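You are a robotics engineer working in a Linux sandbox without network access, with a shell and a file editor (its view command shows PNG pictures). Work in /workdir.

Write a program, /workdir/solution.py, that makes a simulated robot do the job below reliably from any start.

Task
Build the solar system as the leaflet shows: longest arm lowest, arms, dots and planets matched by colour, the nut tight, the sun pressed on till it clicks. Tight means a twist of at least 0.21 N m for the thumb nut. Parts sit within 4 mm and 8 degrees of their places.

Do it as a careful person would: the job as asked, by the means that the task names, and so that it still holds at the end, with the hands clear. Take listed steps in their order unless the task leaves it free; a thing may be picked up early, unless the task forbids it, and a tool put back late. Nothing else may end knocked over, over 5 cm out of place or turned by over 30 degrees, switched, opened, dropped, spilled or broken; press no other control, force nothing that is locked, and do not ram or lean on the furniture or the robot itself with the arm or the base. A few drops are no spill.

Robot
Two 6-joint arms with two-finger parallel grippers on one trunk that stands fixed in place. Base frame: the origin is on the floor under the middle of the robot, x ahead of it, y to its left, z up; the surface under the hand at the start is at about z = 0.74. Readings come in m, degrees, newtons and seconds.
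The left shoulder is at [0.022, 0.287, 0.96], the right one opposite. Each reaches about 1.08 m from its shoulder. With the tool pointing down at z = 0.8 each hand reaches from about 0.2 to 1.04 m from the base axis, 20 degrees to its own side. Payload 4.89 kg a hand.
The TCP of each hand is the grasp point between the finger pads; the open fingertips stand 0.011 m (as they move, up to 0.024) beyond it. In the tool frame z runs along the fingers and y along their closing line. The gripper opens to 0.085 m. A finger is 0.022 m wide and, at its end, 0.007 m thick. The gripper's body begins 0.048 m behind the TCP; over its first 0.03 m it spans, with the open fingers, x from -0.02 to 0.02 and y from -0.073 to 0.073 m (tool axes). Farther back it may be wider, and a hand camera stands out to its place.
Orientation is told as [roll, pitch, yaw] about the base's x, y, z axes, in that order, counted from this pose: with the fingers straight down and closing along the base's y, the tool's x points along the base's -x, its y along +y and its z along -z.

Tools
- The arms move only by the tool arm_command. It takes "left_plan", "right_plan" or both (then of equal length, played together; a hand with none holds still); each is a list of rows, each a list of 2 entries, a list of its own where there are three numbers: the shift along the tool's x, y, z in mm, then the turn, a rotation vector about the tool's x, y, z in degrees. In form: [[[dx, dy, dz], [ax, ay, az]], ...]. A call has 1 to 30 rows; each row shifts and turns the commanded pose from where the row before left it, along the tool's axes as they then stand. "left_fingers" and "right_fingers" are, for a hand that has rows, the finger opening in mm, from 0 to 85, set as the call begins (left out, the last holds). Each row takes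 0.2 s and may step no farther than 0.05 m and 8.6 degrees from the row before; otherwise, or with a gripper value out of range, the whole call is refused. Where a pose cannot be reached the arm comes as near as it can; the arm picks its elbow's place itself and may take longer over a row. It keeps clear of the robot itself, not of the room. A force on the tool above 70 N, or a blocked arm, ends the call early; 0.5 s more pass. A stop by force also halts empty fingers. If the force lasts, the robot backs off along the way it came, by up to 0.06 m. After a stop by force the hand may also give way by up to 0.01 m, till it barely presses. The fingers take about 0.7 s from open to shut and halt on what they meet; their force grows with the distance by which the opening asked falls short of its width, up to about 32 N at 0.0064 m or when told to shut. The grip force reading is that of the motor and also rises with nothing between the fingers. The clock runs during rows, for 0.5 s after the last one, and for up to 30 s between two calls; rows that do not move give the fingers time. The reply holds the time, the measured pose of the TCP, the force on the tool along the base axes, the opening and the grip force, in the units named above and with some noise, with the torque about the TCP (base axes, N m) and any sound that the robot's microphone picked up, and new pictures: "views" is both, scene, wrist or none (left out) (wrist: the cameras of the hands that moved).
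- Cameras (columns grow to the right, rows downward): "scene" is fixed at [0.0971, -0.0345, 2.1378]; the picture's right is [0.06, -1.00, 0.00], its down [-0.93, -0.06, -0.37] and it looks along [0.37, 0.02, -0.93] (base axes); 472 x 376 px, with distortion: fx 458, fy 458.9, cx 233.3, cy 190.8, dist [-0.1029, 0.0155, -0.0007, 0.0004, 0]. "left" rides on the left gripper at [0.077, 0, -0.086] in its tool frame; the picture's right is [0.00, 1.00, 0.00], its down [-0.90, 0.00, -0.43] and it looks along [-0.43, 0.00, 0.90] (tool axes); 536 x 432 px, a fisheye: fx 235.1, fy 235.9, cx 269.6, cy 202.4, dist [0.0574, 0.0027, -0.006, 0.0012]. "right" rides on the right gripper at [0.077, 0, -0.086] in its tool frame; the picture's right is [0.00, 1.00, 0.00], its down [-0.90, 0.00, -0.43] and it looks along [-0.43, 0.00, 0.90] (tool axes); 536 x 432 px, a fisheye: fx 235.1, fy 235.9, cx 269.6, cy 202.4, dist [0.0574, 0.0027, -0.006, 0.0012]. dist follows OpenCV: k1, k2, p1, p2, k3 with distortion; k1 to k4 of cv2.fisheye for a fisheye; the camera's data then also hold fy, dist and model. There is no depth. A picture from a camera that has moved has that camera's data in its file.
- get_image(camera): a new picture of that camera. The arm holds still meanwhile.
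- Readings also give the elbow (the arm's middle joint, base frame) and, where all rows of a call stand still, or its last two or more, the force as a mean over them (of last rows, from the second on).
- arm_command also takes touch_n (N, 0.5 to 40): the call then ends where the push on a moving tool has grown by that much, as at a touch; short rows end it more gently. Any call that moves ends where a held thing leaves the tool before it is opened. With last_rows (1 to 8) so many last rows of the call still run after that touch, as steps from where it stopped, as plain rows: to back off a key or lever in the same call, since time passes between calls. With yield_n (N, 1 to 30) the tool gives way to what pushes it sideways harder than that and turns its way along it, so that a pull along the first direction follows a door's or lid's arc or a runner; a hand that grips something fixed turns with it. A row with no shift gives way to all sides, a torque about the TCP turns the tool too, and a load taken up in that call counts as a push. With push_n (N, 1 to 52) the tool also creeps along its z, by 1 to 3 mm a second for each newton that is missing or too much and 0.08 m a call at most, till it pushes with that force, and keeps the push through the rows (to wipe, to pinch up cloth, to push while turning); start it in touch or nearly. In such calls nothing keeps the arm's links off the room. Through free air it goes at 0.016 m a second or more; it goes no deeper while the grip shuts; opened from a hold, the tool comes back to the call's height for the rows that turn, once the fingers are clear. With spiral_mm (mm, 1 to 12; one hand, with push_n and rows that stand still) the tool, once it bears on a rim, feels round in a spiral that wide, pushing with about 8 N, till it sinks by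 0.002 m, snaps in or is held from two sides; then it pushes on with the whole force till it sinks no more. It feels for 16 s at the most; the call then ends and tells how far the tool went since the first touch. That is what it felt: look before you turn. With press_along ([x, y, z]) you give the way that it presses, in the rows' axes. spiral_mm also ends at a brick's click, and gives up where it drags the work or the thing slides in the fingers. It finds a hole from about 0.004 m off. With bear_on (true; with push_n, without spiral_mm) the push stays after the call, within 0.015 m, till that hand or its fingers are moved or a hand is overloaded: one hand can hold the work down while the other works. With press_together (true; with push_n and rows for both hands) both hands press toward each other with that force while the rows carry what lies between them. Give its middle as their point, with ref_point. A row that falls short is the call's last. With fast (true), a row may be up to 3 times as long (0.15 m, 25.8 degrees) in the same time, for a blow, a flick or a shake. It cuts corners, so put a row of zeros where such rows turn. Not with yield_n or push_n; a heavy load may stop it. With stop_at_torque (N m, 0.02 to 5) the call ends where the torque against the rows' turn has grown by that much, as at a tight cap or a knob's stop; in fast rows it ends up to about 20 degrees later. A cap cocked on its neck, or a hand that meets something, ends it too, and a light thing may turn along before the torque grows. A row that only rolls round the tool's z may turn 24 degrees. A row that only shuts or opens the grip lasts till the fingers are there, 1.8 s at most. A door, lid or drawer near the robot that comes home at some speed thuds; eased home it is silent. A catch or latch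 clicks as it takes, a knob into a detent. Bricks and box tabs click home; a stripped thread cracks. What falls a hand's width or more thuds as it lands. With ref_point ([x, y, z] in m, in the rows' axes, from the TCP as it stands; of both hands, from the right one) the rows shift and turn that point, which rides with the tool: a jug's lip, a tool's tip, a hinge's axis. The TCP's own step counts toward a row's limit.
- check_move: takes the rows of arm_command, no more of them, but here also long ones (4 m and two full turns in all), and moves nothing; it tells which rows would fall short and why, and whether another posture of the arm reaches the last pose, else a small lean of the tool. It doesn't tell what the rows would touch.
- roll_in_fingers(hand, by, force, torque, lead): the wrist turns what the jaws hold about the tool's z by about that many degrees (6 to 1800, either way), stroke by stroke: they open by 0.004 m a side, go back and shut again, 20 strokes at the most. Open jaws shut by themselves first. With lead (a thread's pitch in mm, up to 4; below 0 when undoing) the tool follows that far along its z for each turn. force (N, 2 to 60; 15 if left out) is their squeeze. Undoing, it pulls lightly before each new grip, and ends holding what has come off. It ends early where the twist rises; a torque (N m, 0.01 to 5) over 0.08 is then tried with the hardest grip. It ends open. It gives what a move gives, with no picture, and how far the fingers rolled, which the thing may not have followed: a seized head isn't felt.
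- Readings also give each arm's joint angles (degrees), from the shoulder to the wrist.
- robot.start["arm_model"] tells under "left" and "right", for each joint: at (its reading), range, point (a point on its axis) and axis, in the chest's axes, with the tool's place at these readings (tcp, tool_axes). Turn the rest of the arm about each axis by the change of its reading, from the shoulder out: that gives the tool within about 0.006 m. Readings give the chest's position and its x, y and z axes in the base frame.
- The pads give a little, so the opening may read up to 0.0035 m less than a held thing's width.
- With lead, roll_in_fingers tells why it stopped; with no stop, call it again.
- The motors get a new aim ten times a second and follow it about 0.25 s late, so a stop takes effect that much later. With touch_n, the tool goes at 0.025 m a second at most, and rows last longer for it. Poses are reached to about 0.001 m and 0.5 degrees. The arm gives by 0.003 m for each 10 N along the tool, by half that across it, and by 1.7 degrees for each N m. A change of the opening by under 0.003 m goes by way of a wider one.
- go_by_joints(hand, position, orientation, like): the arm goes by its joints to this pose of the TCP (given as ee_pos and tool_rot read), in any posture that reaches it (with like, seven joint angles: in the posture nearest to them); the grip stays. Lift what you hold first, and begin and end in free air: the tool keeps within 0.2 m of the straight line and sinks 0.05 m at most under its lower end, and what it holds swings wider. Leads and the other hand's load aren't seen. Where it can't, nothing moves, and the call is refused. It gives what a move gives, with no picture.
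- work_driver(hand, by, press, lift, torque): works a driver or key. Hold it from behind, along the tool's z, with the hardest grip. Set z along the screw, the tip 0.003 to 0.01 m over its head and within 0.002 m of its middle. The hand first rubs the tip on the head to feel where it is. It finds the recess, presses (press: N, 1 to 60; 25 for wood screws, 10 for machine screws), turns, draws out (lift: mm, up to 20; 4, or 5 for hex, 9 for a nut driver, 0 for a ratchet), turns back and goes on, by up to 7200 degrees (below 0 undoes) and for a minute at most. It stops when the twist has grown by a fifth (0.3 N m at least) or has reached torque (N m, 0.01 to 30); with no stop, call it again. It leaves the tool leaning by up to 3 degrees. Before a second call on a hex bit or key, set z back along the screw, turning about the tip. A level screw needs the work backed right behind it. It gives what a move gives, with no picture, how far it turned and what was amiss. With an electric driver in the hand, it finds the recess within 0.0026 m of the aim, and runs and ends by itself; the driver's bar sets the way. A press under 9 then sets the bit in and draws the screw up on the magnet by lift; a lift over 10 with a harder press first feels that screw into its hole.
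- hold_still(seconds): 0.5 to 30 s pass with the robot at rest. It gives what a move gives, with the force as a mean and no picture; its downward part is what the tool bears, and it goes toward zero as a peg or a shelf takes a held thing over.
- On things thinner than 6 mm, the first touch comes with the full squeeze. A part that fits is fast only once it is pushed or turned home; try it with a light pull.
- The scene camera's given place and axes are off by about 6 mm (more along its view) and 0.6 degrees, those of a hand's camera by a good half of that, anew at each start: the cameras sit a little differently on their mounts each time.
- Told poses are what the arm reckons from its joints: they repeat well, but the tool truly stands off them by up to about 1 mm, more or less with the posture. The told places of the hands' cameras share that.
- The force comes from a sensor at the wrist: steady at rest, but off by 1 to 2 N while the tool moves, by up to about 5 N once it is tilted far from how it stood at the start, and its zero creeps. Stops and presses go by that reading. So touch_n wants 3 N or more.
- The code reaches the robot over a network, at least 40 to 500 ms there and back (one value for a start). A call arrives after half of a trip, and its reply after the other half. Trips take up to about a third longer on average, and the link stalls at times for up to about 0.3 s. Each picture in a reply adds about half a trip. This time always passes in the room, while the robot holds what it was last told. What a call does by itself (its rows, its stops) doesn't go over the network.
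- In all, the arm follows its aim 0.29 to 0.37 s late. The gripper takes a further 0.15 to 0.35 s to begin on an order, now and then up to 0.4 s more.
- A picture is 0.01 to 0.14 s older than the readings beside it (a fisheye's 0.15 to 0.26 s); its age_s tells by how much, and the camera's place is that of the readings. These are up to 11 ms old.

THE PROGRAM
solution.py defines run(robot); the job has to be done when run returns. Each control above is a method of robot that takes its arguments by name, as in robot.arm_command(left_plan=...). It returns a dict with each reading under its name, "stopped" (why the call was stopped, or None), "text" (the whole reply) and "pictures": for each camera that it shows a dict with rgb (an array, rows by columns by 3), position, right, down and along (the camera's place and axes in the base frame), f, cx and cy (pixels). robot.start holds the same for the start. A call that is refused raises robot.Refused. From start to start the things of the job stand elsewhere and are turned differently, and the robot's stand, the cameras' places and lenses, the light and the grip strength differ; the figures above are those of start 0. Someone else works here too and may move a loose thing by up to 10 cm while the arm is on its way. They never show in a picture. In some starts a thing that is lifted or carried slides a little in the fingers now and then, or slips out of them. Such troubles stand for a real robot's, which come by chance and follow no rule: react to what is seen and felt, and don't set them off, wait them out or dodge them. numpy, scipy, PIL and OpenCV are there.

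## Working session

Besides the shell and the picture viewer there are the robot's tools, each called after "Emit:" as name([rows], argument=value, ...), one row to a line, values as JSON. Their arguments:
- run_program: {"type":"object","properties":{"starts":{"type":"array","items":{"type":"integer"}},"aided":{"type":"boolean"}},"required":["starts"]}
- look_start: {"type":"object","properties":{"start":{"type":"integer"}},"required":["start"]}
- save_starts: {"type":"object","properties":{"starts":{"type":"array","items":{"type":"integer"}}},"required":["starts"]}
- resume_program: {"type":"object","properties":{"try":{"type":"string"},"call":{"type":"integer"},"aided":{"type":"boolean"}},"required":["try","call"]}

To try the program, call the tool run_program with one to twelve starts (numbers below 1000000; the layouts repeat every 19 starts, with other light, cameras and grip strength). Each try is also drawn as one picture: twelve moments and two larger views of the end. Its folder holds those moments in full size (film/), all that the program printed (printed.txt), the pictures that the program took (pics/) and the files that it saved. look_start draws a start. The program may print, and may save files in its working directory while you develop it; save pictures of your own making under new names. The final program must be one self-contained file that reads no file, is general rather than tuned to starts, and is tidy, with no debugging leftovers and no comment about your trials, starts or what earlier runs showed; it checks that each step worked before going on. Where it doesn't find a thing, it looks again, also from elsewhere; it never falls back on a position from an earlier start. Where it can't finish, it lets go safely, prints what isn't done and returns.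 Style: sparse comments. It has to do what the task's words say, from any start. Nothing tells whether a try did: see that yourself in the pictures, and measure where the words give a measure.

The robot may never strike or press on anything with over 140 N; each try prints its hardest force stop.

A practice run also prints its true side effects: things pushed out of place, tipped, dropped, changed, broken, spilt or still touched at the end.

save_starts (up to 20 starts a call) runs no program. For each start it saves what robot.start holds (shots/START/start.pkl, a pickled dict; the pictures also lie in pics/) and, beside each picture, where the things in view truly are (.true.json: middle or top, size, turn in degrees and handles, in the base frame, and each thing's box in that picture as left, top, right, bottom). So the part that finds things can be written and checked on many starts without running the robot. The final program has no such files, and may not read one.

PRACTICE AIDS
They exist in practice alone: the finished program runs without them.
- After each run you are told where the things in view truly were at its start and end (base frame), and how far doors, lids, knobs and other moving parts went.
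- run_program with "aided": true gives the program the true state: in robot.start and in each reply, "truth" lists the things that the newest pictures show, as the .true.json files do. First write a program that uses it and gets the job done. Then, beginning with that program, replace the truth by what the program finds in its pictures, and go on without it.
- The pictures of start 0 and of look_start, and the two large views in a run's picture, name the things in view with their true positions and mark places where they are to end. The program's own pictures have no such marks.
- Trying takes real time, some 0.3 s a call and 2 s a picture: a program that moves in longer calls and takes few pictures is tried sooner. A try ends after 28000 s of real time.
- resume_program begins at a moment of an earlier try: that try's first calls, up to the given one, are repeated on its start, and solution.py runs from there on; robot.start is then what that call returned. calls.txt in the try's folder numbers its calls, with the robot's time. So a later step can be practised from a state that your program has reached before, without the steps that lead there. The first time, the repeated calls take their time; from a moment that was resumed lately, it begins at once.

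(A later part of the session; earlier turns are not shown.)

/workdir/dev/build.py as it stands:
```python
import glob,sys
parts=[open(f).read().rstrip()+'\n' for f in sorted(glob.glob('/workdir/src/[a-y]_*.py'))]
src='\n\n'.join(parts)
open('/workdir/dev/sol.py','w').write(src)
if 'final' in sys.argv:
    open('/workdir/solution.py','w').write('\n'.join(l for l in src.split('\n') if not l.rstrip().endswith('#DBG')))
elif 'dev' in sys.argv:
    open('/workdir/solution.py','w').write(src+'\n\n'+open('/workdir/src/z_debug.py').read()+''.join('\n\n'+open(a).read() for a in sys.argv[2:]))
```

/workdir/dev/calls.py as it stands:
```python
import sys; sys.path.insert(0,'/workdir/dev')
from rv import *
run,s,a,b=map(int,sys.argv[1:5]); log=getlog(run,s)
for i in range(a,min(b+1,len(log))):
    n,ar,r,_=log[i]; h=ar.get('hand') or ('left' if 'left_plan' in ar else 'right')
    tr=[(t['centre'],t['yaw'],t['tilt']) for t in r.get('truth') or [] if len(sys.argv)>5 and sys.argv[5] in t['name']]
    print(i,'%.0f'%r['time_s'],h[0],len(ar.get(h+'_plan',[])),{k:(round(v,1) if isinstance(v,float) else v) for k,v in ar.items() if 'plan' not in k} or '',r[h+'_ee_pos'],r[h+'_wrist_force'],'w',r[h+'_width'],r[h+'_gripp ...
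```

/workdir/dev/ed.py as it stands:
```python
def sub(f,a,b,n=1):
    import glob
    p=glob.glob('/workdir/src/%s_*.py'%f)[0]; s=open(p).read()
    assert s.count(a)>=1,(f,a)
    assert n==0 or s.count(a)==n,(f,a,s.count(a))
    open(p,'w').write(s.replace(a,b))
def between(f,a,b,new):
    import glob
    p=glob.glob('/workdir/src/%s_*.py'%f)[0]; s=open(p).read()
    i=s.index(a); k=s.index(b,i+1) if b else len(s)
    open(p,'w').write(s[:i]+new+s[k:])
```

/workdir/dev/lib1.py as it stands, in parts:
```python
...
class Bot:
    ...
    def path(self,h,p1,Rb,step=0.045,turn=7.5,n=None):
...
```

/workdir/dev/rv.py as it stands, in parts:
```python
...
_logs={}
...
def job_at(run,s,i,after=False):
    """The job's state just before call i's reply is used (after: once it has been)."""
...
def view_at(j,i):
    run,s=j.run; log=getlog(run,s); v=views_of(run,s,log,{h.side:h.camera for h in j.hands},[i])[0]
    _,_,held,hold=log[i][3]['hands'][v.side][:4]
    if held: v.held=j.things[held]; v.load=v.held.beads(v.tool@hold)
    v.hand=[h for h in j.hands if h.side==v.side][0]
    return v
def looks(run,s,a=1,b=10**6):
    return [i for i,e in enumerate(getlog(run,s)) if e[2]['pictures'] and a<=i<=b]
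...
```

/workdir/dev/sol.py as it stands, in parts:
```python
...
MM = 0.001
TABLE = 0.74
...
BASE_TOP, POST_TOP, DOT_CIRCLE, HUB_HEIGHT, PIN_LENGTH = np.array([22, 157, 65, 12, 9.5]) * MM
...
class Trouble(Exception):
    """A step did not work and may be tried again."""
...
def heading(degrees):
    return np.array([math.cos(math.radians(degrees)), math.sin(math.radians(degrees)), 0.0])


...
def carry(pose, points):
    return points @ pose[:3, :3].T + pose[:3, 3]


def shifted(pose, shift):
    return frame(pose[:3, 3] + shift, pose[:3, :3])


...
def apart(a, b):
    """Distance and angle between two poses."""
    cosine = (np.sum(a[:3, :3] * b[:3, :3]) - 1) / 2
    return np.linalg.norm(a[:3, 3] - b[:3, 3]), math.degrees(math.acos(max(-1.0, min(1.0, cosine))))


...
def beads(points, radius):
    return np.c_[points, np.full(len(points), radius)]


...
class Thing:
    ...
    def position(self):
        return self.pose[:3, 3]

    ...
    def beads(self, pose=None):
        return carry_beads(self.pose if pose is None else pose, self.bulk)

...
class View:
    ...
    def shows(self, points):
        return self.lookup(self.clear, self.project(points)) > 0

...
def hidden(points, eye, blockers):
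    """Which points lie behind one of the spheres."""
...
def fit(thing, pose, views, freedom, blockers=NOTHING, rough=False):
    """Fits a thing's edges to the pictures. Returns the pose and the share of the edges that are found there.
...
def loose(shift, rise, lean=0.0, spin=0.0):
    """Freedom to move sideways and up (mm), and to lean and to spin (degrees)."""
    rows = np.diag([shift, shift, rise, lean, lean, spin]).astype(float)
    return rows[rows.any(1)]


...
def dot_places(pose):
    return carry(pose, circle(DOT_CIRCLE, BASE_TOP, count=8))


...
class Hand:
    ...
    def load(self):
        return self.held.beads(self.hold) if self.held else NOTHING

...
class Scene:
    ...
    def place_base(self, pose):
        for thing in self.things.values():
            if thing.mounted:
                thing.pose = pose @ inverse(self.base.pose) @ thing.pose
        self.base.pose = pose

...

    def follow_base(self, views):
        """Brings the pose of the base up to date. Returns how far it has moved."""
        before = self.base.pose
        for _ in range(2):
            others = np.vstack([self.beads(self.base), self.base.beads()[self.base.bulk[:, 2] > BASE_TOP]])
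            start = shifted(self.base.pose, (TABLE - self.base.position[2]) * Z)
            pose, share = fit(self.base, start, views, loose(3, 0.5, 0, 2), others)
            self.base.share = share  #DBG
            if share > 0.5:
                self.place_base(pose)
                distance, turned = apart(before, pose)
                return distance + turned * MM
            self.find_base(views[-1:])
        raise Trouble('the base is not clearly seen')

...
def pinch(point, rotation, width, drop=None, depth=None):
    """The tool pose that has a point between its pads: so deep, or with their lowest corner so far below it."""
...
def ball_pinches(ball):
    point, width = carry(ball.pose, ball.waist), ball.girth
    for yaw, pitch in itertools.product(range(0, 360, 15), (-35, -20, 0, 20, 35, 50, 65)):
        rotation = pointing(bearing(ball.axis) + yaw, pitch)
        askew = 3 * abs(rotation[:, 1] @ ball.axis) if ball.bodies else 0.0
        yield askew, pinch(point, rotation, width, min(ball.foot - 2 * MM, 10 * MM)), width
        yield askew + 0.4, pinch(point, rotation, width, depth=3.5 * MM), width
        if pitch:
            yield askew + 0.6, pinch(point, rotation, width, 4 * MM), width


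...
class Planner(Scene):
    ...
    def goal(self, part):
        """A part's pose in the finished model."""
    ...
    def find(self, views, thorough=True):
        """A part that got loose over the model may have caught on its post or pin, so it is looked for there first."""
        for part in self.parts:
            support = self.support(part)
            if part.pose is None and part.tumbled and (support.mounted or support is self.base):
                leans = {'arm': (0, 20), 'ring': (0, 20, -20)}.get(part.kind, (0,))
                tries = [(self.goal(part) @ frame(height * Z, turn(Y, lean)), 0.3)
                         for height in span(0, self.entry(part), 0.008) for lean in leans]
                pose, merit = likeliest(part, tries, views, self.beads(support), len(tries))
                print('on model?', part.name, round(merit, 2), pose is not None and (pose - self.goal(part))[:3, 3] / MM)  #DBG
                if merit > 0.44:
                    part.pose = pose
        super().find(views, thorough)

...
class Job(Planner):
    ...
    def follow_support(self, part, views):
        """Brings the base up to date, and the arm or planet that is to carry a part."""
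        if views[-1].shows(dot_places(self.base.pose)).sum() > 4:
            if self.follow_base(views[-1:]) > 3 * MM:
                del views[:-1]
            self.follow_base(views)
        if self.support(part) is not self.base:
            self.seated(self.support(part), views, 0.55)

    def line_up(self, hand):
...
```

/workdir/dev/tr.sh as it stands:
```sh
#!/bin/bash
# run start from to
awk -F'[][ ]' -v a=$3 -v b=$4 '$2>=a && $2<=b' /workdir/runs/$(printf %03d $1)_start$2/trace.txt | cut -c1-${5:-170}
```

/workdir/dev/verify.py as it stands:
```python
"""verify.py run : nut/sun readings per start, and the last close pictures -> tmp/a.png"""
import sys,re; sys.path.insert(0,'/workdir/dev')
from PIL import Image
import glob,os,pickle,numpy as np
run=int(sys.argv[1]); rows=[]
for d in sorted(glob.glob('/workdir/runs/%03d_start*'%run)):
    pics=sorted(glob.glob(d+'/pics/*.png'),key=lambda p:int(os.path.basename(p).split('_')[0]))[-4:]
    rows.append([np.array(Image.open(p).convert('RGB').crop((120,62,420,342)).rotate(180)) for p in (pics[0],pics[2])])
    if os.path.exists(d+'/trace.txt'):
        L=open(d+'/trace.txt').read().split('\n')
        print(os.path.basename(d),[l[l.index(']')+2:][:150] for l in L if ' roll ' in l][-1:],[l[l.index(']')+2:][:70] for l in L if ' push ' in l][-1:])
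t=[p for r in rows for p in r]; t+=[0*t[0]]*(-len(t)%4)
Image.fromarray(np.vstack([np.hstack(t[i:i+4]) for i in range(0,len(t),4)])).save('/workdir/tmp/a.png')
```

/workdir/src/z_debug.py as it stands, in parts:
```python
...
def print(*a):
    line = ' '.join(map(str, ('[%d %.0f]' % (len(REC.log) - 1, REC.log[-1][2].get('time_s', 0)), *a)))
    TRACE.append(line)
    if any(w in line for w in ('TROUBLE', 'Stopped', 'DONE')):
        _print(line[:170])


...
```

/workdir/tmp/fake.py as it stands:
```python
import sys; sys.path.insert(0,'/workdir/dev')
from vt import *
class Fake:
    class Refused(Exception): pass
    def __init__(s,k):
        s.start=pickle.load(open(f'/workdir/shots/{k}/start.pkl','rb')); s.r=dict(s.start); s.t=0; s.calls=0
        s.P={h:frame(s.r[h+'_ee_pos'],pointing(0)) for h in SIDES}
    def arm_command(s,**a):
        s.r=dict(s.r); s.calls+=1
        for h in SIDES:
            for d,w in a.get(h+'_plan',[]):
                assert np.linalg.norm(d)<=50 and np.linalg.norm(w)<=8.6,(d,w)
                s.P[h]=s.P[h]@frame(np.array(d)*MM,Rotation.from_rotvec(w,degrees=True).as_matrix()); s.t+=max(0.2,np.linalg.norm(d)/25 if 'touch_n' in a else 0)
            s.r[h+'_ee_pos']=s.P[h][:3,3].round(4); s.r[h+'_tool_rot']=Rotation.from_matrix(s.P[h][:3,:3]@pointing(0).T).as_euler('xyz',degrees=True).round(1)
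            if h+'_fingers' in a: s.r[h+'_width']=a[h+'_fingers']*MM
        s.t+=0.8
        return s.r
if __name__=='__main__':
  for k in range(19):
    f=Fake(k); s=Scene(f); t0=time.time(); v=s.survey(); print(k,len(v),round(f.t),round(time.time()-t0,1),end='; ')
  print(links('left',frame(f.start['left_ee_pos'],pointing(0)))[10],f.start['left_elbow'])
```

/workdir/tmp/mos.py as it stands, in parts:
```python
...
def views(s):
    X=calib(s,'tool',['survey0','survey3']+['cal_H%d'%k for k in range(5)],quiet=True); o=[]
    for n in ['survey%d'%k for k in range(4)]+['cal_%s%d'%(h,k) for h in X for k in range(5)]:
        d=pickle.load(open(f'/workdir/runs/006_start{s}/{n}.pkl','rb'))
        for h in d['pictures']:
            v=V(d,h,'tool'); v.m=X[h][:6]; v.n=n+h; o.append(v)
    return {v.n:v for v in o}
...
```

```bash
cd /workdir && python3 - <<'E'
import sys; sys.path.insert(0,'dev')
from ed import *
sub('f',"""    point, width = carry(ball.pose, ball.waist), ball.girth
    for yaw""","""    point, width = carry(ball.pose, ball.waist), ball.girth
    drops = {min(ball.foot - 2 * MM, drop * MM): cost for drop, cost in ((4, 0.7), (9, 0.2), (14, 0.0))}
    for yaw""")
sub('f',"""        yield askew, pinch(point, rotation, width, min(ball.foot - 2 * MM, 10 * MM)), width
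        yield askew + 0.4, pinch(point, rotation, width, depth=3.5 * MM), width
        if pitch:
            yield askew + 0.6, pinch(point, rotation, width, 4 * MM), width
""","""        for drop, cost in drops.items():
            yield askew + cost, pinch(point, rotation, width, drop), width
        yield askew + 0.5, pinch(point, rotation, width, depth=3.5 * MM), width
""")
sub('g',"""        if views[-1].shows(dot_places(self.base.pose)).sum() > 4:
""","""        view, dots = views[-1], dot_places(self.base.pose)
        if (view.shows(dots) & ~hidden(dots, view.eye, view.load)).sum() > 3:
""")
sub('f',"                if merit > 0.44:\n","                if merit > 0.44 and (pose - self.goal(part))[2, 3] > -6 * MM:\n")
E
python3 dev/build.py dev; cat > tmp/t7.py <<'E'
import sys,re; sys.path.insert(0,'dev')
from rv import *
import rv
G=collections.defaultdict(list)
for run,s in [(17,s) for s in range(152,158)]+[(18,s) for s in range(158,164)]:
    rv._logs.clear()
    for l in open('runs/%03d_start%d/trace.txt'%(run,s)):
        m=re.match(r'\[(\d+) \d+\] (mount (\w+)( arm)?|TROUBLE the base)',l)
        if not m: continue
        for i in looks(run,s,1,int(m[1]))[-2:]:
            j=job_at(run,s,i,True); v=view_at(j,i); d=dot_places(j.base.pose)
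            others=np.vstack([j.beads(j.base), j.base.beads()[j.base.bulk[:,2]>BASE_TOP]])
            a=v.shows(d); b=a&~hidden(d,v.eye,v.load); c=b&~hidden(d,v.eye,others)
            sh=fit(j.base,j.base.pose,[v],loose(3,0.5,0,2),others)[1]
            G['post' if m[4] or m[3] in('nut','sun') else 'pin'].append((a.sum(),b.sum(),c.sum(),sh,m[3]))
for g,R in G.items():
    print(g)
    for col,lab in enumerate(('shown','-load','-all')):
        print(' ',lab,{int(n):'%d min %.2f'%(len(x),min(x)) for n in range(9) for x in [[r[3] for r in R if r[col]==n]] if x})
    print([tuple(map(lambda x:x if isinstance(x,str) or x is None else round(float(x),2),r)) for r in R if r[3]<0.6 and r[0]>3 or g=='post' and r[1]<4])
E
python3 tmp/t7.py
```

```text
post
  shown {1: '23 min 0.00', 2: '20 min 0.00', 3: '8 min 0.70', 4: '61 min 0.61', 5: '34 min 0.54', 6: '26 min 0.69', 7: '8 min 0.77', 8: '60 min 0.73'}
  -load {0: '16 min 0.00', 1: '15 min 0.00', 2: '19 min 0.59', 3: '59 min 0.61', 4: '43 min 0.54', 5: '25 min 0.69', 6: '7 min 0.74', 7: '23 min 0.73', 8: '33 min 0.76'}
  -all {0: '26 min 0.00', 1: '45 min 0.59', 2: '57 min 0.69', 3: '48 min 0.74', 4: '21 min 0.76', 5: '16 min 0.76', 6: '27 min 0.73'}
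[(2.0, 1.0, 1.0, 0.76, 'purple'), (2.0, 1.0, 1.0, 0.74, 'purple'), (1.0, 0.0, 0.0, 0.0, 'teal'), (1.0, 0.0, 0.0, 0.0, 'teal'), (1.0, 1.0, 1.0, 0.8, 'yellow'), (1.0, 1.0, 1.0, 0.69, 'yellow'), (4.0, 3.0, 3.0, 0.89, 'orange'), (4.0, 3.0, 3.0, 0.83, 'orange'), (4.0, 3.0, 2.0, 0.73, 'red'), (4.0, 3.0, 1.0, 0.75, 'red'), (1.0, 0.0, 0.0, 0.67, 'purple'), (1.0, 0.0, 0.0, 0.0, 'purple'), (2.0, 1.0, 1.0, 0.85, 'teal'), (1.0, 0.0, 0.0, 0.85, 'teal'), (1.0, 0.0, 0.0, 0.92, 'yellow'), (1.0, 0.0, 0.0, 0.75, 'yellow'), (4.0, 3.0, 2.0, 0.83, 'orange'), (4.0, 3.0, 1.0, 0.8, 'red'), (4.0, 3.0, 1.0, 0.85, 'red'), (4.0, 3.0, 1.0, 0.87, 'blue'), (4.0, 3.0, 0.0, 0.81, 'blue'), (3.0, 2.0, 2.0, 0.82, 'purple'), (3.0, 2.0, 2.0, 0.7, 'purple'), (3.0, 2.0, 2.0, 0.71, 'teal'), (3.0, 2.0, 2.0, 0.76, 'teal'), (4.0, 3.0, 1.0, 0.8, 'red'), (4.0, 3.0, 1.0, 0.72, 'red'), (4.0, 3.0, 3.0, 0.81, 'purple'), (3.0, 2.0, 2.0, 0.96, 'purple'), (2.0, 2.0, 2.0, 0.75, 'teal'), (1.0, 1.0, 1.0, 0.87, 'teal'), (4.0, 3.0, 2.0, 0.89, 'yellow'), (4.0, 3.0, 3.0, 0.82, 'orange'), (4.0, 3.0, 3.0, 0.82, 'orange'), (4.0, 3.0, 2.0, 0.75, 'red'), (4.0, 3.0, 2.0, 0.76, 'red'), (4.0, 3.0, 1.0, 0.88, 'blue'), (1.0, 0.0, 0.0, 0.93, 'teal'), (1.0, 0.0, 0.0, 0.74, 'teal'), (4.0, 3.0, 2.0, 0.84, 'yellow'), (4.0, 3.0, 2.0, 0.86, 'yellow'), (4.0, 3.0, 2.0, 0.92, 'orange'), (4.0, 3.0, 2.0, 0.86, 'red'), (4.0, 3.0, 2.0, 0.84, 'red'), (4.0, 3.0, 1.0, 0.93, 'blue'), (1.0, 1.0, 1.0, 0.93, 'purple'), (1.0, 1.0, 1.0, 0.6, 'purple'), (2.0, 1.0, 1.0, 0.73, 'teal'), (1.0, 0.0, 0.0, 0.82, 'teal'), (2.0, 2.0, 1.0, 0.66, 'yellow'), (2.0, 2.0, 1.0, 0.78, 'yellow'), (3.0, 3.0, 2.0, 0.94, 'orange'), (4.0, 3.0, 2.0, 0.79, 'red'), (4.0, 3.0, 2.0, 0.73, 'red'), (2.0, 2.0, 1.0, 0.89, 'nut'), (2.0, 1.0, 0.0, 0.0, 'nut'), (1.0, 0.0, 0.0, 0.91, 'purple'), (1.0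, 0.0, 0.0, 0.93, 'purple'), (4.0, 3.0, 3.0, 0.87, 'teal'), (4.0, 3.0, 3.0, 0.89, 'teal'), (1.0, 1.0, 0.0, 0.65, 'yellow'), (1.0, 1.0, 0.0, 0.57, 'yellow'), (4.0, 3.0, 2.0, 0.98, 'orange'), (4.0, 3.0, 2.0, 0.89, 'red'), (4.0, 3.0, 1.0, 0.85, 'blue'), (2.0, 2.0, 2.0, 0.69, 'purple'), (2.0, 2.0, 2.0, 0.87, 'purple'), (2.0, 2.0, 2.0, 0.77, 'teal'), (2.0, 2.0, 2.0, 0.89, 'teal'), (4.0, 3.0, 3.0, 0.94, 'yellow'), (4.0, 3.0, 2.0, 0.95, 'orange'), (4.0, 3.0, 2.0, 0.75, 'red'), (4.0, 3.0, 1.0, 0.76, 'red'), (4.0, 3.0, 1.0, 0.78, 'blue'), (4.0, 3.0, 1.0, 0.77, 'blue'), (2.0, 2.0, 1.0, 0.67, 'teal'), (2.0, 2.0, 1.0, 0.59, 'teal'), (4.0, 3.0, 3.0, 0.97, 'yellow'), (4.0, 3.0, 2.0, 0.83, 'orange'), (4.0, 3.0, 2.0, 0.89, 'orange'), (4.0, 3.0, 1.0, 0.61, 'red'), (5.0, 4.0, 1.0, 0.59, 'red'), (5.0, 4.0, 0.0, 0.54, 'blue'), (5.0, 4.0, 0.0, 0.58, 'blue'), (2.0, 1.0, 1.0, 0.84, 'purple'), (1.0, 0.0, 0.0, 0.86, 'purple'), (4.0, 3.0, 3.0, 0.85, 'teal'), (4.0, 3.0, 3.0, 0.8, 'teal'), (4.0, 3.0, 3.0, 0.93, 'orange'), (4.0, 3.0, 1.0, 0.9, 'red'), (3.0, 2.0, 2.0, 0.75, 'purple'), (2.0, 1.0, 1.0, 0.66, 'purple'), (3.0, 3.0, 3.0, 0.85, 'teal'), (2.0, 2.0, 2.0, 0.82, 'teal'), (4.0, 3.0, 2.0, 0.84, 'yellow'), (4.0, 3.0, 2.0, 0.94, 'orange'), (4.0, 3.0, 1.0, 0.78, 'blue'), (5.0, 3.0, 1.0, 0.8, 'white'), (5.0, 3.0, 1.0, 0.75, 'white'), (2.0, 2.0, 0.0, 0.63, 'nut'), (1.0, 1.0, 0.0, 0.61, 'nut'), (6.0, 2.0, 0.0, 0.74, 'sun'), (2.0, 0.0, 0.0, 0.8, 'sun'), (1.0, 0.0, 0.0, 0.4, 'purple'), (1.0, 0.0, 0.0, 0.0, 'purple'), (4.0, 3.0, 3.0, 0.91, 'teal'), (4.0, 3.0, 3.0, 0.87, 'teal'), (4.0, 3.0, 2.0, 0.77, 'yellow'), (4.0, 3.0, 3.0, 0.85, 'orange'), (4.0, 3.0, 3.0, 0.8, 'orange'), (4.0, 3.0, 2.0, 0.73, 'red'), (4.0, 3.0, 1.0, 0.73, 'blue')]
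pin
  shown {0: '4 min 0.00', 1: '7 min 0.71', 2: '7 min 0.68', 3: '10 min 0.72', 4: '10 min 0.69', 5: '15 min 0.73', 6: '37 min 0.66', 7: '34 min 0.68', 8: '102 min 0.33'}
  -load {0: '9 min 0.00', 1: '9 min 0.68', 2: '9 min 0.66', 3: '16 min 0.33', 4: '18 min 0.74', 5: '25 min 0.73', 6: '27 min 0.68', 7: '16 min 0.77', 8: '97 min 0.71'}
  -all {0: '23 min 0.00', 1: '15 min 0.33', 2: '27 min 0.69', 3: '34 min 0.79', 4: '49 min 0.68', 5: '39 min 0.73', 6: '39 min 0.71'}
[(8.0, 3.0, 1.0, 0.58, None), (8.0, 3.0, 1.0, 0.33, None), (8.0, 3.0, 1.0, 0.55, None), (8.0, 0.0, 0.0, 0.35, None)]
```

```bash
cd /workdir && cat > tmp/t8.py <<'E'
import sys,re; sys.path.insert(0,'dev')
from rv import *
for d in sorted(glob.glob('runs/0[1-9][0-9]_start*')):
    run,s=map(int,re.findall(r'\d+',d))
    if run<11 or not os.path.exists(d+'/log.pkl'): continue
    log=load(run,s); prev=None; out=[]
    for i,e in enumerate(log):
        tr=[t['centre'] for t in e[2].get('truth') or [] if 'base' in t['name']]
        p=np.array(tr[0][:2]) if tr else (e[3]['poses']['base'][0][:2,3] if run>=17 and e[3] and e[3]['poses']['base'][0] is not None else None)
        if p is None: continue
        if prev is not None and np.linalg.norm(p-prev)>0.01: out.append((i,round(e[2]['time_s']),round(np.linalg.norm(p-prev),3).item()))
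        prev=p
    if out: print(run,s,out)
E
python3 tmp/t8.py
```

```text
12 106 [(29, 56, 0.058)]
14 119 [(29, 57, 0.044), (30, 58, 0.03)]
17 154 [(41, 96, 0.09)]
17 155 [(41, 92, 0.085)]
18 162 [(41, 102, 0.053)]
```

```bash
cd /workdir && python3 - <<'E'
import sys; sys.path.insert(0,'dev')
from ed import *
sub('e','''    def follow_base(self, views):
''','''    def over_dots(self):
        return np.vstack([self.beads(self.base), self.base.beads()[self.base.bulk[:, 2] > BASE_TOP]])

    def fit_base(self, views):
        start = shifted(self.base.pose, (TABLE - self.base.position[2]) * Z)
        return fit(self.base, start, views, loose(3, 0.5, 0, 2), self.over_dots())

    def follow_base(self, views):
''')
sub('e','''            others = np.vstack([self.beads(self.base), self.base.beads()[self.base.bulk[:, 2] > BASE_TOP]])
            start = shifted(self.base.pose, (TABLE - self.base.position[2]) * Z)
            pose, share = fit(self.base, start, views, loose(3, 0.5, 0, 2), others)
''','''            pose, share = self.fit_base(views)
''')
sub('g',"""        if (view.shows(dots) & ~hidden(dots, view.eye, view.load)).sum() > 3:
            if self.follow_base(views[-1:]) > 3 * MM:
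""","""        shown = view.shows(dots) & ~hidden(dots, view.eye, view.load)
        gone = (shown & ~hidden(dots, view.eye, self.over_dots())).any() and self.fit_base([view])[1] < 0.3
        if gone or shown.sum() > 3:
            if self.follow_base([view]) > 3 * MM:
""")
E
python3 dev/build.py dev; cat > tmp/t7.py <<'E'
import sys,re; sys.path.insert(0,'dev')
from rv import *
import rv
sol.print=lambda *a:None
G=collections.Counter(); rnd=np.random.default_rng(0)
for run,s in [(17,s) for s in range(152,156)]+[(18,161)]:
    rv._logs.clear()
    for l in open('runs/%03d_start%d/trace.txt'%(run,s)):
        m=re.match(r'\[(\d+) \d+\] mount (\w+( arm)?)',l)
        if not m: continue
        i=looks(run,s,1,int(m[1]))[-2]
        for d in (0,0.02,0.07):
            j=job_at(run,s,i,True); v=view_at(j,i); true=j.base.pose
            j.place_base(shifted(true,d*heading(rnd.uniform(0,360))))
            try:
                j.follow_support(j.things[m[2]],[v]); e=apart(j.base.pose,true)
                r='ok' if e[0]<0.002 and e[1]<2 else 'unnoticed' if abs(e[0]-d)<1e-4 else 'WRONG'
                if r=='WRONG': print(s,m[2],d,np.round(e,3))
            except Trouble: r='trouble'
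            G[d,r]+=1
print(sorted(G.items()))
E
python3 tmp/t7.py
```

```text
153 purple arm 0.07 [  0.38 110.25]
154 jupiter 0.02 [0.01 8.91]
154 jupiter 0.07 [0.01 8.91]
161 blue arm 0.02 [0.02 0.08]
[((0, 'ok'), 96), ((0.02, 'WRONG'), 2), ((0.02, 'ok'), 57), ((0.02, 'trouble'), 15), ((0.02, 'unnoticed'), 22), ((0.07, 'WRONG'), 2), ((0.07, 'ok'), 59), ((0.07, 'trouble'), 21), ((0.07, 'unnoticed'), 14)]
```

```bash
cd /workdir && python3 - <<'E'
import sys; sys.path.insert(0,'dev')
from ed import *
sub('g',"""        gone = (shown & ~hidden(dots, view.eye, self.over_dots())).any() and self.fit_base([view])[1] < 0.3
        if gone or shown.sum() > 3:
""","""        if shown.sum() > 3:
""")
sub('g',"""            self.follow_base(views)
        if self.support""","""            self.follow_base(views)
        elif (shown & ~hidden(dots, view.eye, self.over_dots())).any() and self.fit_base([view])[1] < 0.3:
            raise Trouble('the base is not seen at its place')
        if self.support""")
E
python3 dev/build.py dev
for k in "1 2 5" "7 9 11"; do (python3 tmp/dry.py 3 $k | tr ';' '\n' | grep "sim\|TROUBLE\|FAIL" | grep -v "its seat" | cut -c1-60) & done; wait
```

```text
7 sim 950 cpu 44 calls 443 pics 137 pick yellow L aside 1.3 
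9 sim 982 cpu 28 calls 459 pics 138 pick white R aside 0.3 -
11 sim 979 cpu 28 calls 455 pics 136 pick white R aside 0.3 
2 sim 995 cpu 43 calls 455 pics 137 pick white R aside 0.5 -
```

Emit:
run_program(starts=[164,165,166,167,168,169,170])

```text
start 164: the program ran to its end; ended at 1344 s after 473 calls; force stops 0; side effects: none; picture: runs/019_start164/film.png
truly, at the start (base frame, m): solar system base middle [0.681, 0.032, 0.818], turned 94.0 degrees; purple planet arm middle [0.627, 0.412, 0.806], turned 95.0 degrees; model neptune middle [0.843, -0.008, 0.755], turned -17.0 degrees; teal planet arm middle [0.489, 0.4, 0.8], turned 73.0 degrees; model uranus middle [0.833, 0.106, 0.755], turned -30.0 degrees; yellow planet arm middle [0.85, 0.316, 0.794], turned 156.0 degrees; model saturn middle [0.828, -0.122, 0.758], turned -14.0 degrees; planet ring middle [0.555, -0.348, 0.757], turned -93.0 degrees; orange planet arm middle [0.569, 0.343, 0.788], turned 86.0 degrees; model jupiter middle [0.592, -0.441, 0.761], turned -50.0 degrees; red planet arm middle [0.63, 0.18, 0.782], turned -151.0 degrees; model mars middle [0.767, -0.392, 0.76], turned 25.0 degrees; blue planet arm middle [0.626, -0.146, 0.776], turned 81.0 degrees; model earth middle [0.557, -0.28, 0.752], turned 108.0 degrees; white planet arm middle [0.491, -0.208, 0.77], turned -90.0 degrees; model venus middle [0.848, -0.345, 0.752], turned 45.0 degrees
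truly, at the end (base frame, m): solar system base middle [0.681, 0.032, 0.818], turned 94.0 degrees; purple planet arm middle [0.674, 0.113, 0.828], turned 94.0 degrees; model neptune middle [0.668, 0.204, 0.9], turned 0.0 degrees; teal planet arm middle [0.634, -0.022, 0.834], turned -131.0 degrees; model uranus middle [0.58, -0.084, 0.9], turned -135.0 degrees; yellow planet arm middle [0.744, 0.038, 0.84], turned 5.0 degrees; model saturn middle [0.816, 0.043, 0.903], turned 43.0 degrees; planet ring middle [0.815, 0.044, 0.902], turned 155.0 degrees; orange planet arm middle [0.64, 0.068, 0.846], turned 139.0 degrees; model jupiter middle [0.591, 0.109, 0.906], turned -50.0 degrees; red planet arm middle [0.685, -0.013, 0.852], turned -85.0 degrees; model mars middle [0.689, -0.067, 0.894], turned 68.0 degrees; blue planet arm middle [0.705, 0.061, 0.858], turned 49.0 degrees; model earth middle [0.735, 0.096, 0.896], turned 48.0 degrees; white planet arm middle [0.652, 0.031, 0.863], turned -176.0 degrees; model venus middle [0.613, 0.027, 0.896], turned 59.0 degrees
[472 1338] DONE

start 165: the program ran to its end; ended at 1910 s after 655 calls; force stops 0; side effects: none; picture: runs/019_start165/film.png
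truly, at the start (base frame, m): solar system base middle [0.715, 0.15, 0.818], turned -90.0 degrees; purple planet arm middle [0.72, 0.482, 0.806], turned 82.0 degrees; model neptune middle [0.883, -0.142, 0.765], turned 42.0 degrees; teal planet arm middle [0.545, 0.303, 0.8], turned 102.0 degrees; model uranus middle [0.583, 0.105, 0.755], turned 101.0 degrees; yellow planet arm middle [0.85, 0.413, 0.794], turned -123.0 degrees; model saturn middle [0.929, -0.257, 0.759], turned 161.0 degrees; planet ring middle [0.667, -0.276, 0.757], turned -63.0 degrees; orange planet arm middle [0.626, 0.404, 0.788], turned 94.0 degrees; model jupiter middle [0.662, 0.028, 0.761], turned -85.0 degrees; red planet arm middle [0.714, 0.307, 0.782], turned 51.0 degrees; model mars middle [0.688, -0.271, 0.769], turned -157.0 degrees; blue planet arm middle [0.542, -0.113, 0.776], turned -110.0 degrees; model earth middle [0.822, -0.01, 0.752], turned -8.0 degrees; white planet arm middle [0.7, -0.063, 0.77], turned -87.0 degrees; model venus middle [0.598, -0.297, 0.752], turned 2.0 degrees
truly, at the end (base frame, m): solar system base middle [0.715, 0.15, 0.818], turned -90.0 degrees; purple planet arm middle [0.715, 0.069, 0.828], turned -90.0 degrees; model neptune middle [0.715, -0.021, 0.9], turned 171.0 degrees; teal planet arm middle [0.766, 0.201, 0.834], turned 45.0 degrees; model uranus middle [0.823, 0.259, 0.9], turned -4.0 degrees; yellow planet arm middle [0.652, 0.15, 0.84], turned -179.0 degrees; model saturn middle [0.579, 0.149, 0.903], turned -60.0 degrees; planet ring middle [0.579, 0.149, 0.902], turned -60.0 degrees; orange planet arm middle [0.754, 0.112, 0.846], turned -44.0 degrees; model jupiter middle [0.799, 0.067, 0.906], turned 155.0 degrees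; red planet arm middle [0.715, 0.195, 0.852], turned 90.0 degrees; model mars middle [0.714, 0.25, 0.894], turned -158.0 degrees; blue planet arm middle [0.689, 0.123, 0.858], turned -135.0 degrees; model earth middle [0.656, 0.091, 0.896], turned -12.0 degrees; white planet arm middle [0.744, 0.15, 0.863], turned 0.0 degrees; model venus middle [0.783, 0.151, 0.896], turned -153.0 degrees
[126 339] TROUBLE yellow arm slipped out of the fingers
[338 1070] TROUBLE the fingers shut to 0 mm on earth
[654 1904] DONE

start 166: the program ran to its end; ended at 1526 s after 511 calls; force stops 0; side effects: none; picture: runs/019_start166/film.png
truly, at the start (base frame, m): solar system base middle [0.649, 0.088, 0.818], turned -58.0 degrees; purple planet arm middle [0.718, 0.357, 0.806], turned 95.0 degrees; model neptune middle [0.974, -0.189, 0.755], turned -124.0 degrees; teal planet arm middle [0.597, 0.337, 0.8], turned 96.0 degrees; model uranus middle [0.679, -0.163, 0.755], turned -6.0 degrees; yellow planet arm middle [0.921, 0.23, 0.794], turned -43.0 degrees; model saturn middle [0.879, -0.198, 0.758], turned 147.0 degrees; planet ring middle [0.763, -0.414, 0.757], turned -92.0 degrees; orange planet arm middle [0.665, 0.299, 0.788], turned 90.0 degrees; model jupiter middle [0.934, -0.105, 0.761], turned -164.0 degrees; red planet arm middle [0.792, 0.287, 0.782], turned 97.0 degrees; model mars middle [1.06, -0.355, 0.75], turned -97.0 degrees; blue planet arm middle [0.585, -0.213, 0.776], turned -103.0 degrees; model earth middle [0.706, -0.502, 0.752], turned 36.0 degrees; white planet arm middle [0.671, -0.28, 0.77], turned 120.0 degrees; model venus middle [0.77, -0.208, 0.752], turned 82.0 degrees
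truly, at the end (base frame, m): solar system base middle [0.649, 0.088, 0.818], turned -58.0 degrees; purple planet arm middle [0.693, 0.019, 0.828], turned -58.0 degrees; model neptune middle [0.741, -0.057, 0.9], turned -93.0 degrees; teal planet arm middle [0.665, 0.158, 0.834], turned 77.0 degrees; model uranus middle [0.683, 0.238, 0.9], turned 24.0 degrees; yellow planet arm middle [0.596, 0.053, 0.84], turned -147.0 degrees; model saturn middle [0.535, 0.014, 0.903], turned 60.0 degrees; planet ring middle [0.535, 0.014, 0.902], turned -77.0 degrees; orange planet arm middle [0.702, 0.076, 0.846], turned -12.0 degrees; model jupiter middle [0.764, 0.063, 0.906], turned -164.0 degrees; red planet arm middle [0.625, 0.126, 0.852], turned 123.0 degrees; model mars middle [0.596, 0.172, 0.894], turned -52.0 degrees; blue planet arm middle [0.641, 0.051, 0.858], turned -103.0 degrees; model earth middle [0.631, 0.006, 0.896], turned 96.0 degrees; white planet arm middle [0.674, 0.103, 0.863], turned 32.0 degrees; model venus middle [0.706, 0.124, 0.896], turned 66.0 degrees
[291 960] TROUBLE mars does not find its seat
[510 1519] DONE

start 167: the program ran to its end; ended at 1380 s after 455 calls; force stops 0; side effects: none; picture: runs/019_start167/film.png
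truly, at the start (base frame, m): solar system base middle [0.549, -0.003, 0.818], turned 172.0 degrees; purple planet arm middle [0.503, 0.313, 0.806], turned 93.0 degrees; model neptune middle [0.574, -0.469, 0.755], turned -132.0 degrees; teal planet arm middle [0.427, 0.368, 0.8], turned 103.0 degrees; model uranus middle [0.676, -0.191, 0.755], turned 103.0 degrees; yellow planet arm middle [0.728, 0.237, 0.794], turned 50.0 degrees; model saturn middle [0.632, -0.365, 0.758], turned 127.0 degrees; planet ring middle [0.501, -0.4, 0.757], turned -106.0 degrees; orange planet arm middle [0.439, 0.15, 0.788], turned -14.0 degrees; model jupiter middle [0.516, -0.136, 0.761], turned -87.0 degrees; red planet arm middle [0.565, 0.223, 0.782], turned 93.0 degrees; model mars middle [0.756, -0.138, 0.75], turned -172.0 degrees; blue planet arm middle [0.367, -0.269, 0.776], turned -92.0 degrees; model earth middle [0.433, -0.133, 0.752], turned 94.0 degrees; white planet arm middle [0.462, -0.241, 0.77], turned -113.0 degrees; model venus middle [0.506, -0.468, 0.752], turned -33.0 degrees
truly, at the end (base frame, m): solar system base middle [0.549, -0.003, 0.818], turned 172.0 degrees; purple planet arm middle [0.468, 0.009, 0.828], turned 171.0 degrees; model neptune middle [0.379, 0.023, 0.9], turned -102.0 degrees; teal planet arm middle [0.592, -0.061, 0.834], turned -53.0 degrees; model uranus middle [0.641, -0.126, 0.9], turned 13.0 degrees; yellow planet arm middle [0.558, 0.06, 0.84], turned 82.0 degrees; model saturn middle [0.569, 0.131, 0.903], turned -176.0 degrees; planet ring middle [0.569, 0.13, 0.902], turned -76.0 degrees; orange planet arm middle [0.505, -0.035, 0.846], turned -143.0 degrees; model jupiter middle [0.454, -0.073, 0.906], turned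 -58.0 degrees; red planet arm middle [0.594, -0.01, 0.852], turned -8.0 degrees; model mars middle [0.647, -0.018, 0.894], turned 172.0 degrees; blue planet arm middle [0.527, 0.027, 0.858], turned 126.0 degrees; model earth middle [0.499, 0.065, 0.896], turned 109.0 degrees; white planet arm middle [0.545, -0.032, 0.863], turned -99.0 degrees; model venus middle [0.538, -0.07, 0.896], turned 42.0 degrees
[454 1375] DONE

start 168: the program ran to its end; ended at 1620 s after 550 calls; force stops 0; side effects: none; picture: runs/019_start168/film.png
truly, at the start (base frame, m): solar system base middle [0.69, 0.214, 0.818], turned 115.0 degrees; purple planet arm middle [0.594, 0.49, 0.806], turned 86.0 degrees; model neptune middle [0.581, -0.332, 0.755], turned -101.0 degrees; teal planet arm middle [0.474, 0.224, 0.8], turned -19.0 degrees; model uranus middle [0.732, -0.286, 0.765], turned -46.0 degrees; yellow planet arm middle [0.774, 0.401, 0.794], turned -2.0 degrees; model saturn middle [0.522, -0.195, 0.758], turned -176.0 degrees; planet ring middle [0.543, -0.262, 0.757], turned -94.0 degrees; orange planet arm middle [0.504, 0.372, 0.788], turned -99.0 degrees; model jupiter middle [0.842, -0.113, 0.761], turned 40.0 degrees; red planet arm middle [0.652, 0.424, 0.782], turned 95.0 degrees; model mars middle [0.785, -0.165, 0.75], turned 43.0 degrees; blue planet arm middle [0.443, -0.152, 0.776], turned 115.0 degrees; model earth middle [0.529, 0.06, 0.752], turned 174.0 degrees; white planet arm middle [0.528, -0.107, 0.77], turned -81.0 degrees; model venus middle [0.613, -0.25, 0.752], turned 17.0 degrees
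truly, at the end (base frame, m): solar system base middle [0.69, 0.214, 0.818], turned 115.0 degrees; purple planet arm middle [0.656, 0.287, 0.828], turned 115.0 degrees; model neptune middle [0.617, 0.369, 0.9], turned -115.0 degrees; teal planet arm middle [0.666, 0.146, 0.834], turned -110.0 degrees; model uranus middle [0.638, 0.069, 0.9], turned 59.0 degrees; yellow planet arm middle [0.747, 0.241, 0.84], turned 25.0 degrees; model saturn middle [0.813, 0.272, 0.903], turned 20.0 degrees; planet ring middle [0.813, 0.272, 0.902], turned -77.0 degrees; orange planet arm middle [0.639, 0.232, 0.846], turned 160.0 degrees; model jupiter middle [0.579, 0.254, 0.906], turned 81.0 degrees; red planet arm middle [0.71, 0.173, 0.852], turned -65.0 degrees; model mars middle [0.733, 0.124, 0.894], turned 28.0 degrees; blue planet arm middle [0.703, 0.249, 0.858], turned 70.0 degrees; model earth middle [0.718, 0.292, 0.896], turned -141.0 degrees; white planet arm middle [0.663, 0.202, 0.863], turned -155.0 degrees; model venus middle [0.628, 0.185, 0.896], turned -96.0 degrees
[487 1461] TROUBLE jupiter does not find its seat
[549 1614] DONE

start 169: the program ran to its end; ended at 1372 s after 508 calls; force stops 0; side effects: none; picture: runs/019_start169/film.png
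truly, at the start (base frame, m): solar system base middle [0.57, 0.062, 0.818], turned -154.0 degrees; purple planet arm middle [0.635, 0.292, 0.806], turned 88.0 degrees; model neptune middle [0.843, -0.164, 0.755], turned 127.0 degrees; teal planet arm middle [0.504, 0.309, 0.8], turned 82.0 degrees; model uranus middle [0.855, -0.432, 0.755], turned -19.0 degrees; yellow planet arm middle [0.82, 0.389, 0.794], turned 104.0 degrees; model saturn middle [0.718, -0.097, 0.758], turned -164.0 degrees; planet ring middle [0.577, -0.345, 0.757], turned -81.0 degrees; orange planet arm middle [0.569, 0.298, 0.788], turned 91.0 degrees; model jupiter middle [0.738, -0.175, 0.761], turned -44.0 degrees; red planet arm middle [0.769, 0.22, 0.782], turned 106.0 degrees; model mars middle [0.875, -0.068, 0.75], turned 115.0 degrees; blue planet arm middle [0.508, -0.239, 0.776], turned -95.0 degrees; model earth middle [0.456, -0.27, 0.752], turned -112.0 degrees; white planet arm middle [0.573, -0.226, 0.77], turned -98.0 degrees; model venus middle [0.62, -0.142, 0.752], turned -150.0 degrees
truly, at the end (base frame, m): solar system base middle [0.57, 0.062, 0.818], turned -155.0 degrees; purple planet arm middle [0.497, 0.027, 0.828], turned -155.0 degrees; model neptune middle [0.414, -0.012, 0.9], turned 126.0 degrees; teal planet arm middle [0.638, 0.038, 0.834], turned -19.0 degrees; model uranus middle [0.715, 0.011, 0.9], turned 10.0 degrees; yellow planet arm middle [0.542, 0.118, 0.84], turned 116.0 degrees; model saturn middle [0.511, 0.184, 0.903], turned -116.0 degrees; planet ring middle [0.511, 0.185, 0.902], turned -8.0 degrees; orange planet arm middle [0.552, 0.01, 0.846], turned -109.0 degrees; model jupiter middle [0.531, -0.05, 0.906], turned -105.0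 degrees; red planet arm middle [0.611, 0.081, 0.852], turned 26.0 degrees; model mars middle [0.66, 0.106, 0.894], turned 144.0 degrees; blue planet arm middle [0.535, 0.074, 0.858], turned 160.0 degrees; model earth middle [0.491, 0.089, 0.896], turned -91.0 degrees; white planet arm middle [0.582, 0.035, 0.863], turned -65.0 degrees; model venus middle [0.599, 0.0, 0.896], turned -150.0 degrees
[147 376] TROUBLE red arm slipped out of the fingers
[507 1365] DONE

start 170: the program ran to its end; ended at 1794 s after 617 calls; force stops 0; side effects: none; picture: runs/019_start170/film.png
truly, at the start (base frame, m): solar system base middle [0.546, -0.016, 0.818], turned 13.0 degrees; purple planet arm middle [0.565, 0.365, 0.806], turned 99.0 degrees; model neptune middle [0.772, -0.255, 0.755], turned -121.0 degrees; teal planet arm middle [0.391, 0.299, 0.8], turned 81.0 degrees; model uranus middle [0.765, -0.359, 0.755], turned 22.0 degrees; yellow planet arm middle [0.713, 0.349, 0.794], turned -5.0 degrees; model saturn middle [0.685, -0.257, 0.768], turned 167.0 degrees; planet ring middle [0.517, -0.431, 0.757], turned -95.0 degrees; orange planet arm middle [0.476, 0.289, 0.788], turned 94.0 degrees; model jupiter middle [0.418, -0.298, 0.762], turned 101.0 degrees; red planet arm middle [0.625, 0.175, 0.782], turned 45.0 degrees; model mars middle [0.518, -0.167, 0.75], turned 58.0 degrees; blue planet arm middle [0.378, -0.242, 0.776], turned 102.0 degrees; model earth middle [0.606, -0.305, 0.762], turned -11.0 degrees; white planet arm middle [0.453, -0.224, 0.77], turned -78.0 degrees; model venus middle [0.586, -0.44, 0.752], turned 1.0 degrees
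truly, at the end (base frame, m): solar system base middle [0.546, -0.016, 0.818], turned 13.0 degrees; purple planet arm middle [0.625, 0.002, 0.828], turned 13.0 degrees; model neptune middle [0.713, 0.022, 0.9], turned -75.0 degrees; teal planet arm middle [0.484, 0.021, 0.834], turned 149.0 degrees; model uranus middle [0.414, 0.063, 0.9], turned 48.0 degrees; yellow planet arm middle [0.562, -0.078, 0.84], turned -76.0 degrees; model saturn middle [0.579, -0.148, 0.903], turned -103.0 degrees; planet ring middle [0.579, -0.148, 0.902], turned -91.0 degrees; orange planet arm middle [0.574, 0.03, 0.846], turned 59.0 degrees; model jupiter middle [0.608, 0.085, 0.906], turned 154.0 degrees; red planet arm middle [0.502, -0.027, 0.852], turned -166.0 degrees; model mars middle [0.449, -0.041, 0.894], turned -2.0 degrees; blue planet arm middle [0.578, -0.035, 0.858], turned -32.0 degrees; model earth middle [0.617, -0.06, 0.896], turned -86.0 degrees; white planet arm middle [0.539, 0.012, 0.863], turned 103.0 degrees; model venus middle [0.531, 0.05, 0.896], turned 121.0 degrees
[231 645] TROUBLE grey arm slipped out of the fingers
[378 1177] TROUBLE venus does not find its seat
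[550 1628] TROUBLE jupiter does not find its seat
[616 1789] DONE
```

```bash
cd /workdir; python3 dev/verify.py 19 | cut -c1-170; bash dev/tr.sh 19 165 330 375 | cut -c1-140; python3 dev/calls.py 19 165 335 338; python3 dev/calls.py 19 165 369 376
```

```text
019_start164 [' roll 200.0 the twist at the wrist rose to the torque asked for  [-0.13  0.43 -1.49]'] [' push [-0.24  0.16  0.  ] [-2.29  1.39  8.24] snap ']
019_start165 [' roll 252.0 the twist at the wrist rose to the torque asked for  [-0.53  0.67  0.43]'] [' push [-0.44  0.6  -0.13] [-3.32  4.29  8.36] snap ']
019_start166 [' roll 200.0 the twist at the wrist rose to the torque asked for  [0.88 0.3  0.08]'] [' push [ 0.2  -0.6  -0.64] [-1.07 -2.73  3.79] snap ']
019_start167 [' roll 199.0 the twist at the wrist rose to the torque asked for  [ 0.48  0.13 -0.19]'] [' push [ 0.75  0.74 -0.7 ] [-6.14 -3.34  6.33] snap ']
019_start168 [' roll 202.0 the twist at the wrist rose to the torque asked for  [0.57 0.18 1.46]'] [' push [ 0.5  -0.35 -0.67] [-1.97  1.    7.88] snap ']
019_start169 [' roll 210.0 the twist at the wrist rose to the torque asked for  [ 0.25 -0.21  0.28]'] [' push [ 0.76  0.78 -1.69] [ 3.91 -3.96  5.84] snap ']
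019_start170 [' roll 253.0 the twist at the wrist rose to the torque asked for  [ 0.21 -0.02  0.65]'] [' push [ 0.08 -0.16 -0.44] [-0.74 -1.7   7.91] snap ']
[330 1044]  seated mars 0.95 [ 0.07  0.08 -0.22] [0. 0. 0.]
[333 1056] hole from above [0.   0.95 0.32] 0.0
[335 1063] hole from above [-0.55 -0.31  0.78] -0.01
[335 1063] pick earth left mount cost 1.9 tilt 20 share 0.81 
[338 1070] TROUBLE the fingers shut to 0 mm on earth
[366 1128] on model? earth 0.28 [ -6.41  -3.13 -12.71]
[368 1135] hole from above [-0.23 -0.21  0.95] 0.03
[370 1141] hole from above [-0.16  0.87  0.47] 0.07
[370 1141] pick earth right mount cost 2.2 tilt 20 share 0.87 
[375 1152]  hold earth 0.86/0.86 [-0.23  0.4  -0.16] [0. 0. 0.] 
335 1063 l 1 {'views': 'wrist'} [0.8181, -0.0146, 0.8232] [-0.7, 1.4, 0.1] w 0.038 0.0  
336 1065 l 3 {'left_fingers': 37.8} [0.8176, -0.0154, 0.8116] [-0.3, 1.3, 0.7] w 0.038 0.1  
337 1068 l 15 {'touch_n': 5} [0.8177, -0.0153, 0.7671] [-0.5, 0.4, 0.3] w 0.038 0.1  
338 1070 l 2 {'left_fingers': 0.0} [0.8178, -0.0153, 0.7672] [-1.0, 0.4, 0.7] w 0.0 34.1  
369 1140 r 18 {'right_fingers': 37.8} [0.8525, 0.0314, 0.8239] [-0.7, -1.6, -0.3] w 0.0376 0.0  
370 1141 r 1 {'views': 'wrist'} [0.8525, 0.0314, 0.8239] [-0.9, -1.7, -0.4] w 0.0376 0.0  
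371 1143 r 3 {'right_fingers': 37.8} [0.8537, 0.0321, 0.8122] [-1.0, -1.5, -0.8] w 0.0376 0.1  
372 1147 r 15 {'touch_n': 5} [0.8526, 0.0312, 0.7678] [-1.1, -1.6, -0.6] w 0.0376 0.0  
373 1149 r 2 {'right_fingers': 0.0} [0.8527, 0.0311, 0.768] [-0.7, -1.0, -0.5] w 0.0252 43.1  
374 1151 r 5  [0.8526, 0.0318, 0.8228] [-0.9, -1.2, -1.0] w 0.0252 42.3  
375 1152 r 1 {'views': 'wrist'} [0.8525, 0.0318, 0.8228] [-1.0, -1.1, -1.2] w 0.0252 43.3  
376 1158 r 25  [0.5262, -0.0165, 1.0332] [-0.5, -0.9, -2.9] w 0.0252 43.3  
```

```bash
cd /workdir && V=1 python3 tmp/dry.py 3 1 5 | tr ';' '\n' | grep "sim\|TROUBLE\|FAIL" | cut -c1-90
```

```text
1 sim 968 cpu 29 calls 451 pics 137 pick purple L 2.2 45 
 TROUBLE mercury does not find its seat
 TROUBLE neptune does not find its seat
 TROUBLE saturn does not find its seat
5 sim 1020 cpu 48 calls 465 pics 138 pick purple L 2.5 45 
 TROUBLE mars does not find its seat
 TROUBLE neptune does not find its seat
 TROUBLE saturn does not find its seat
```

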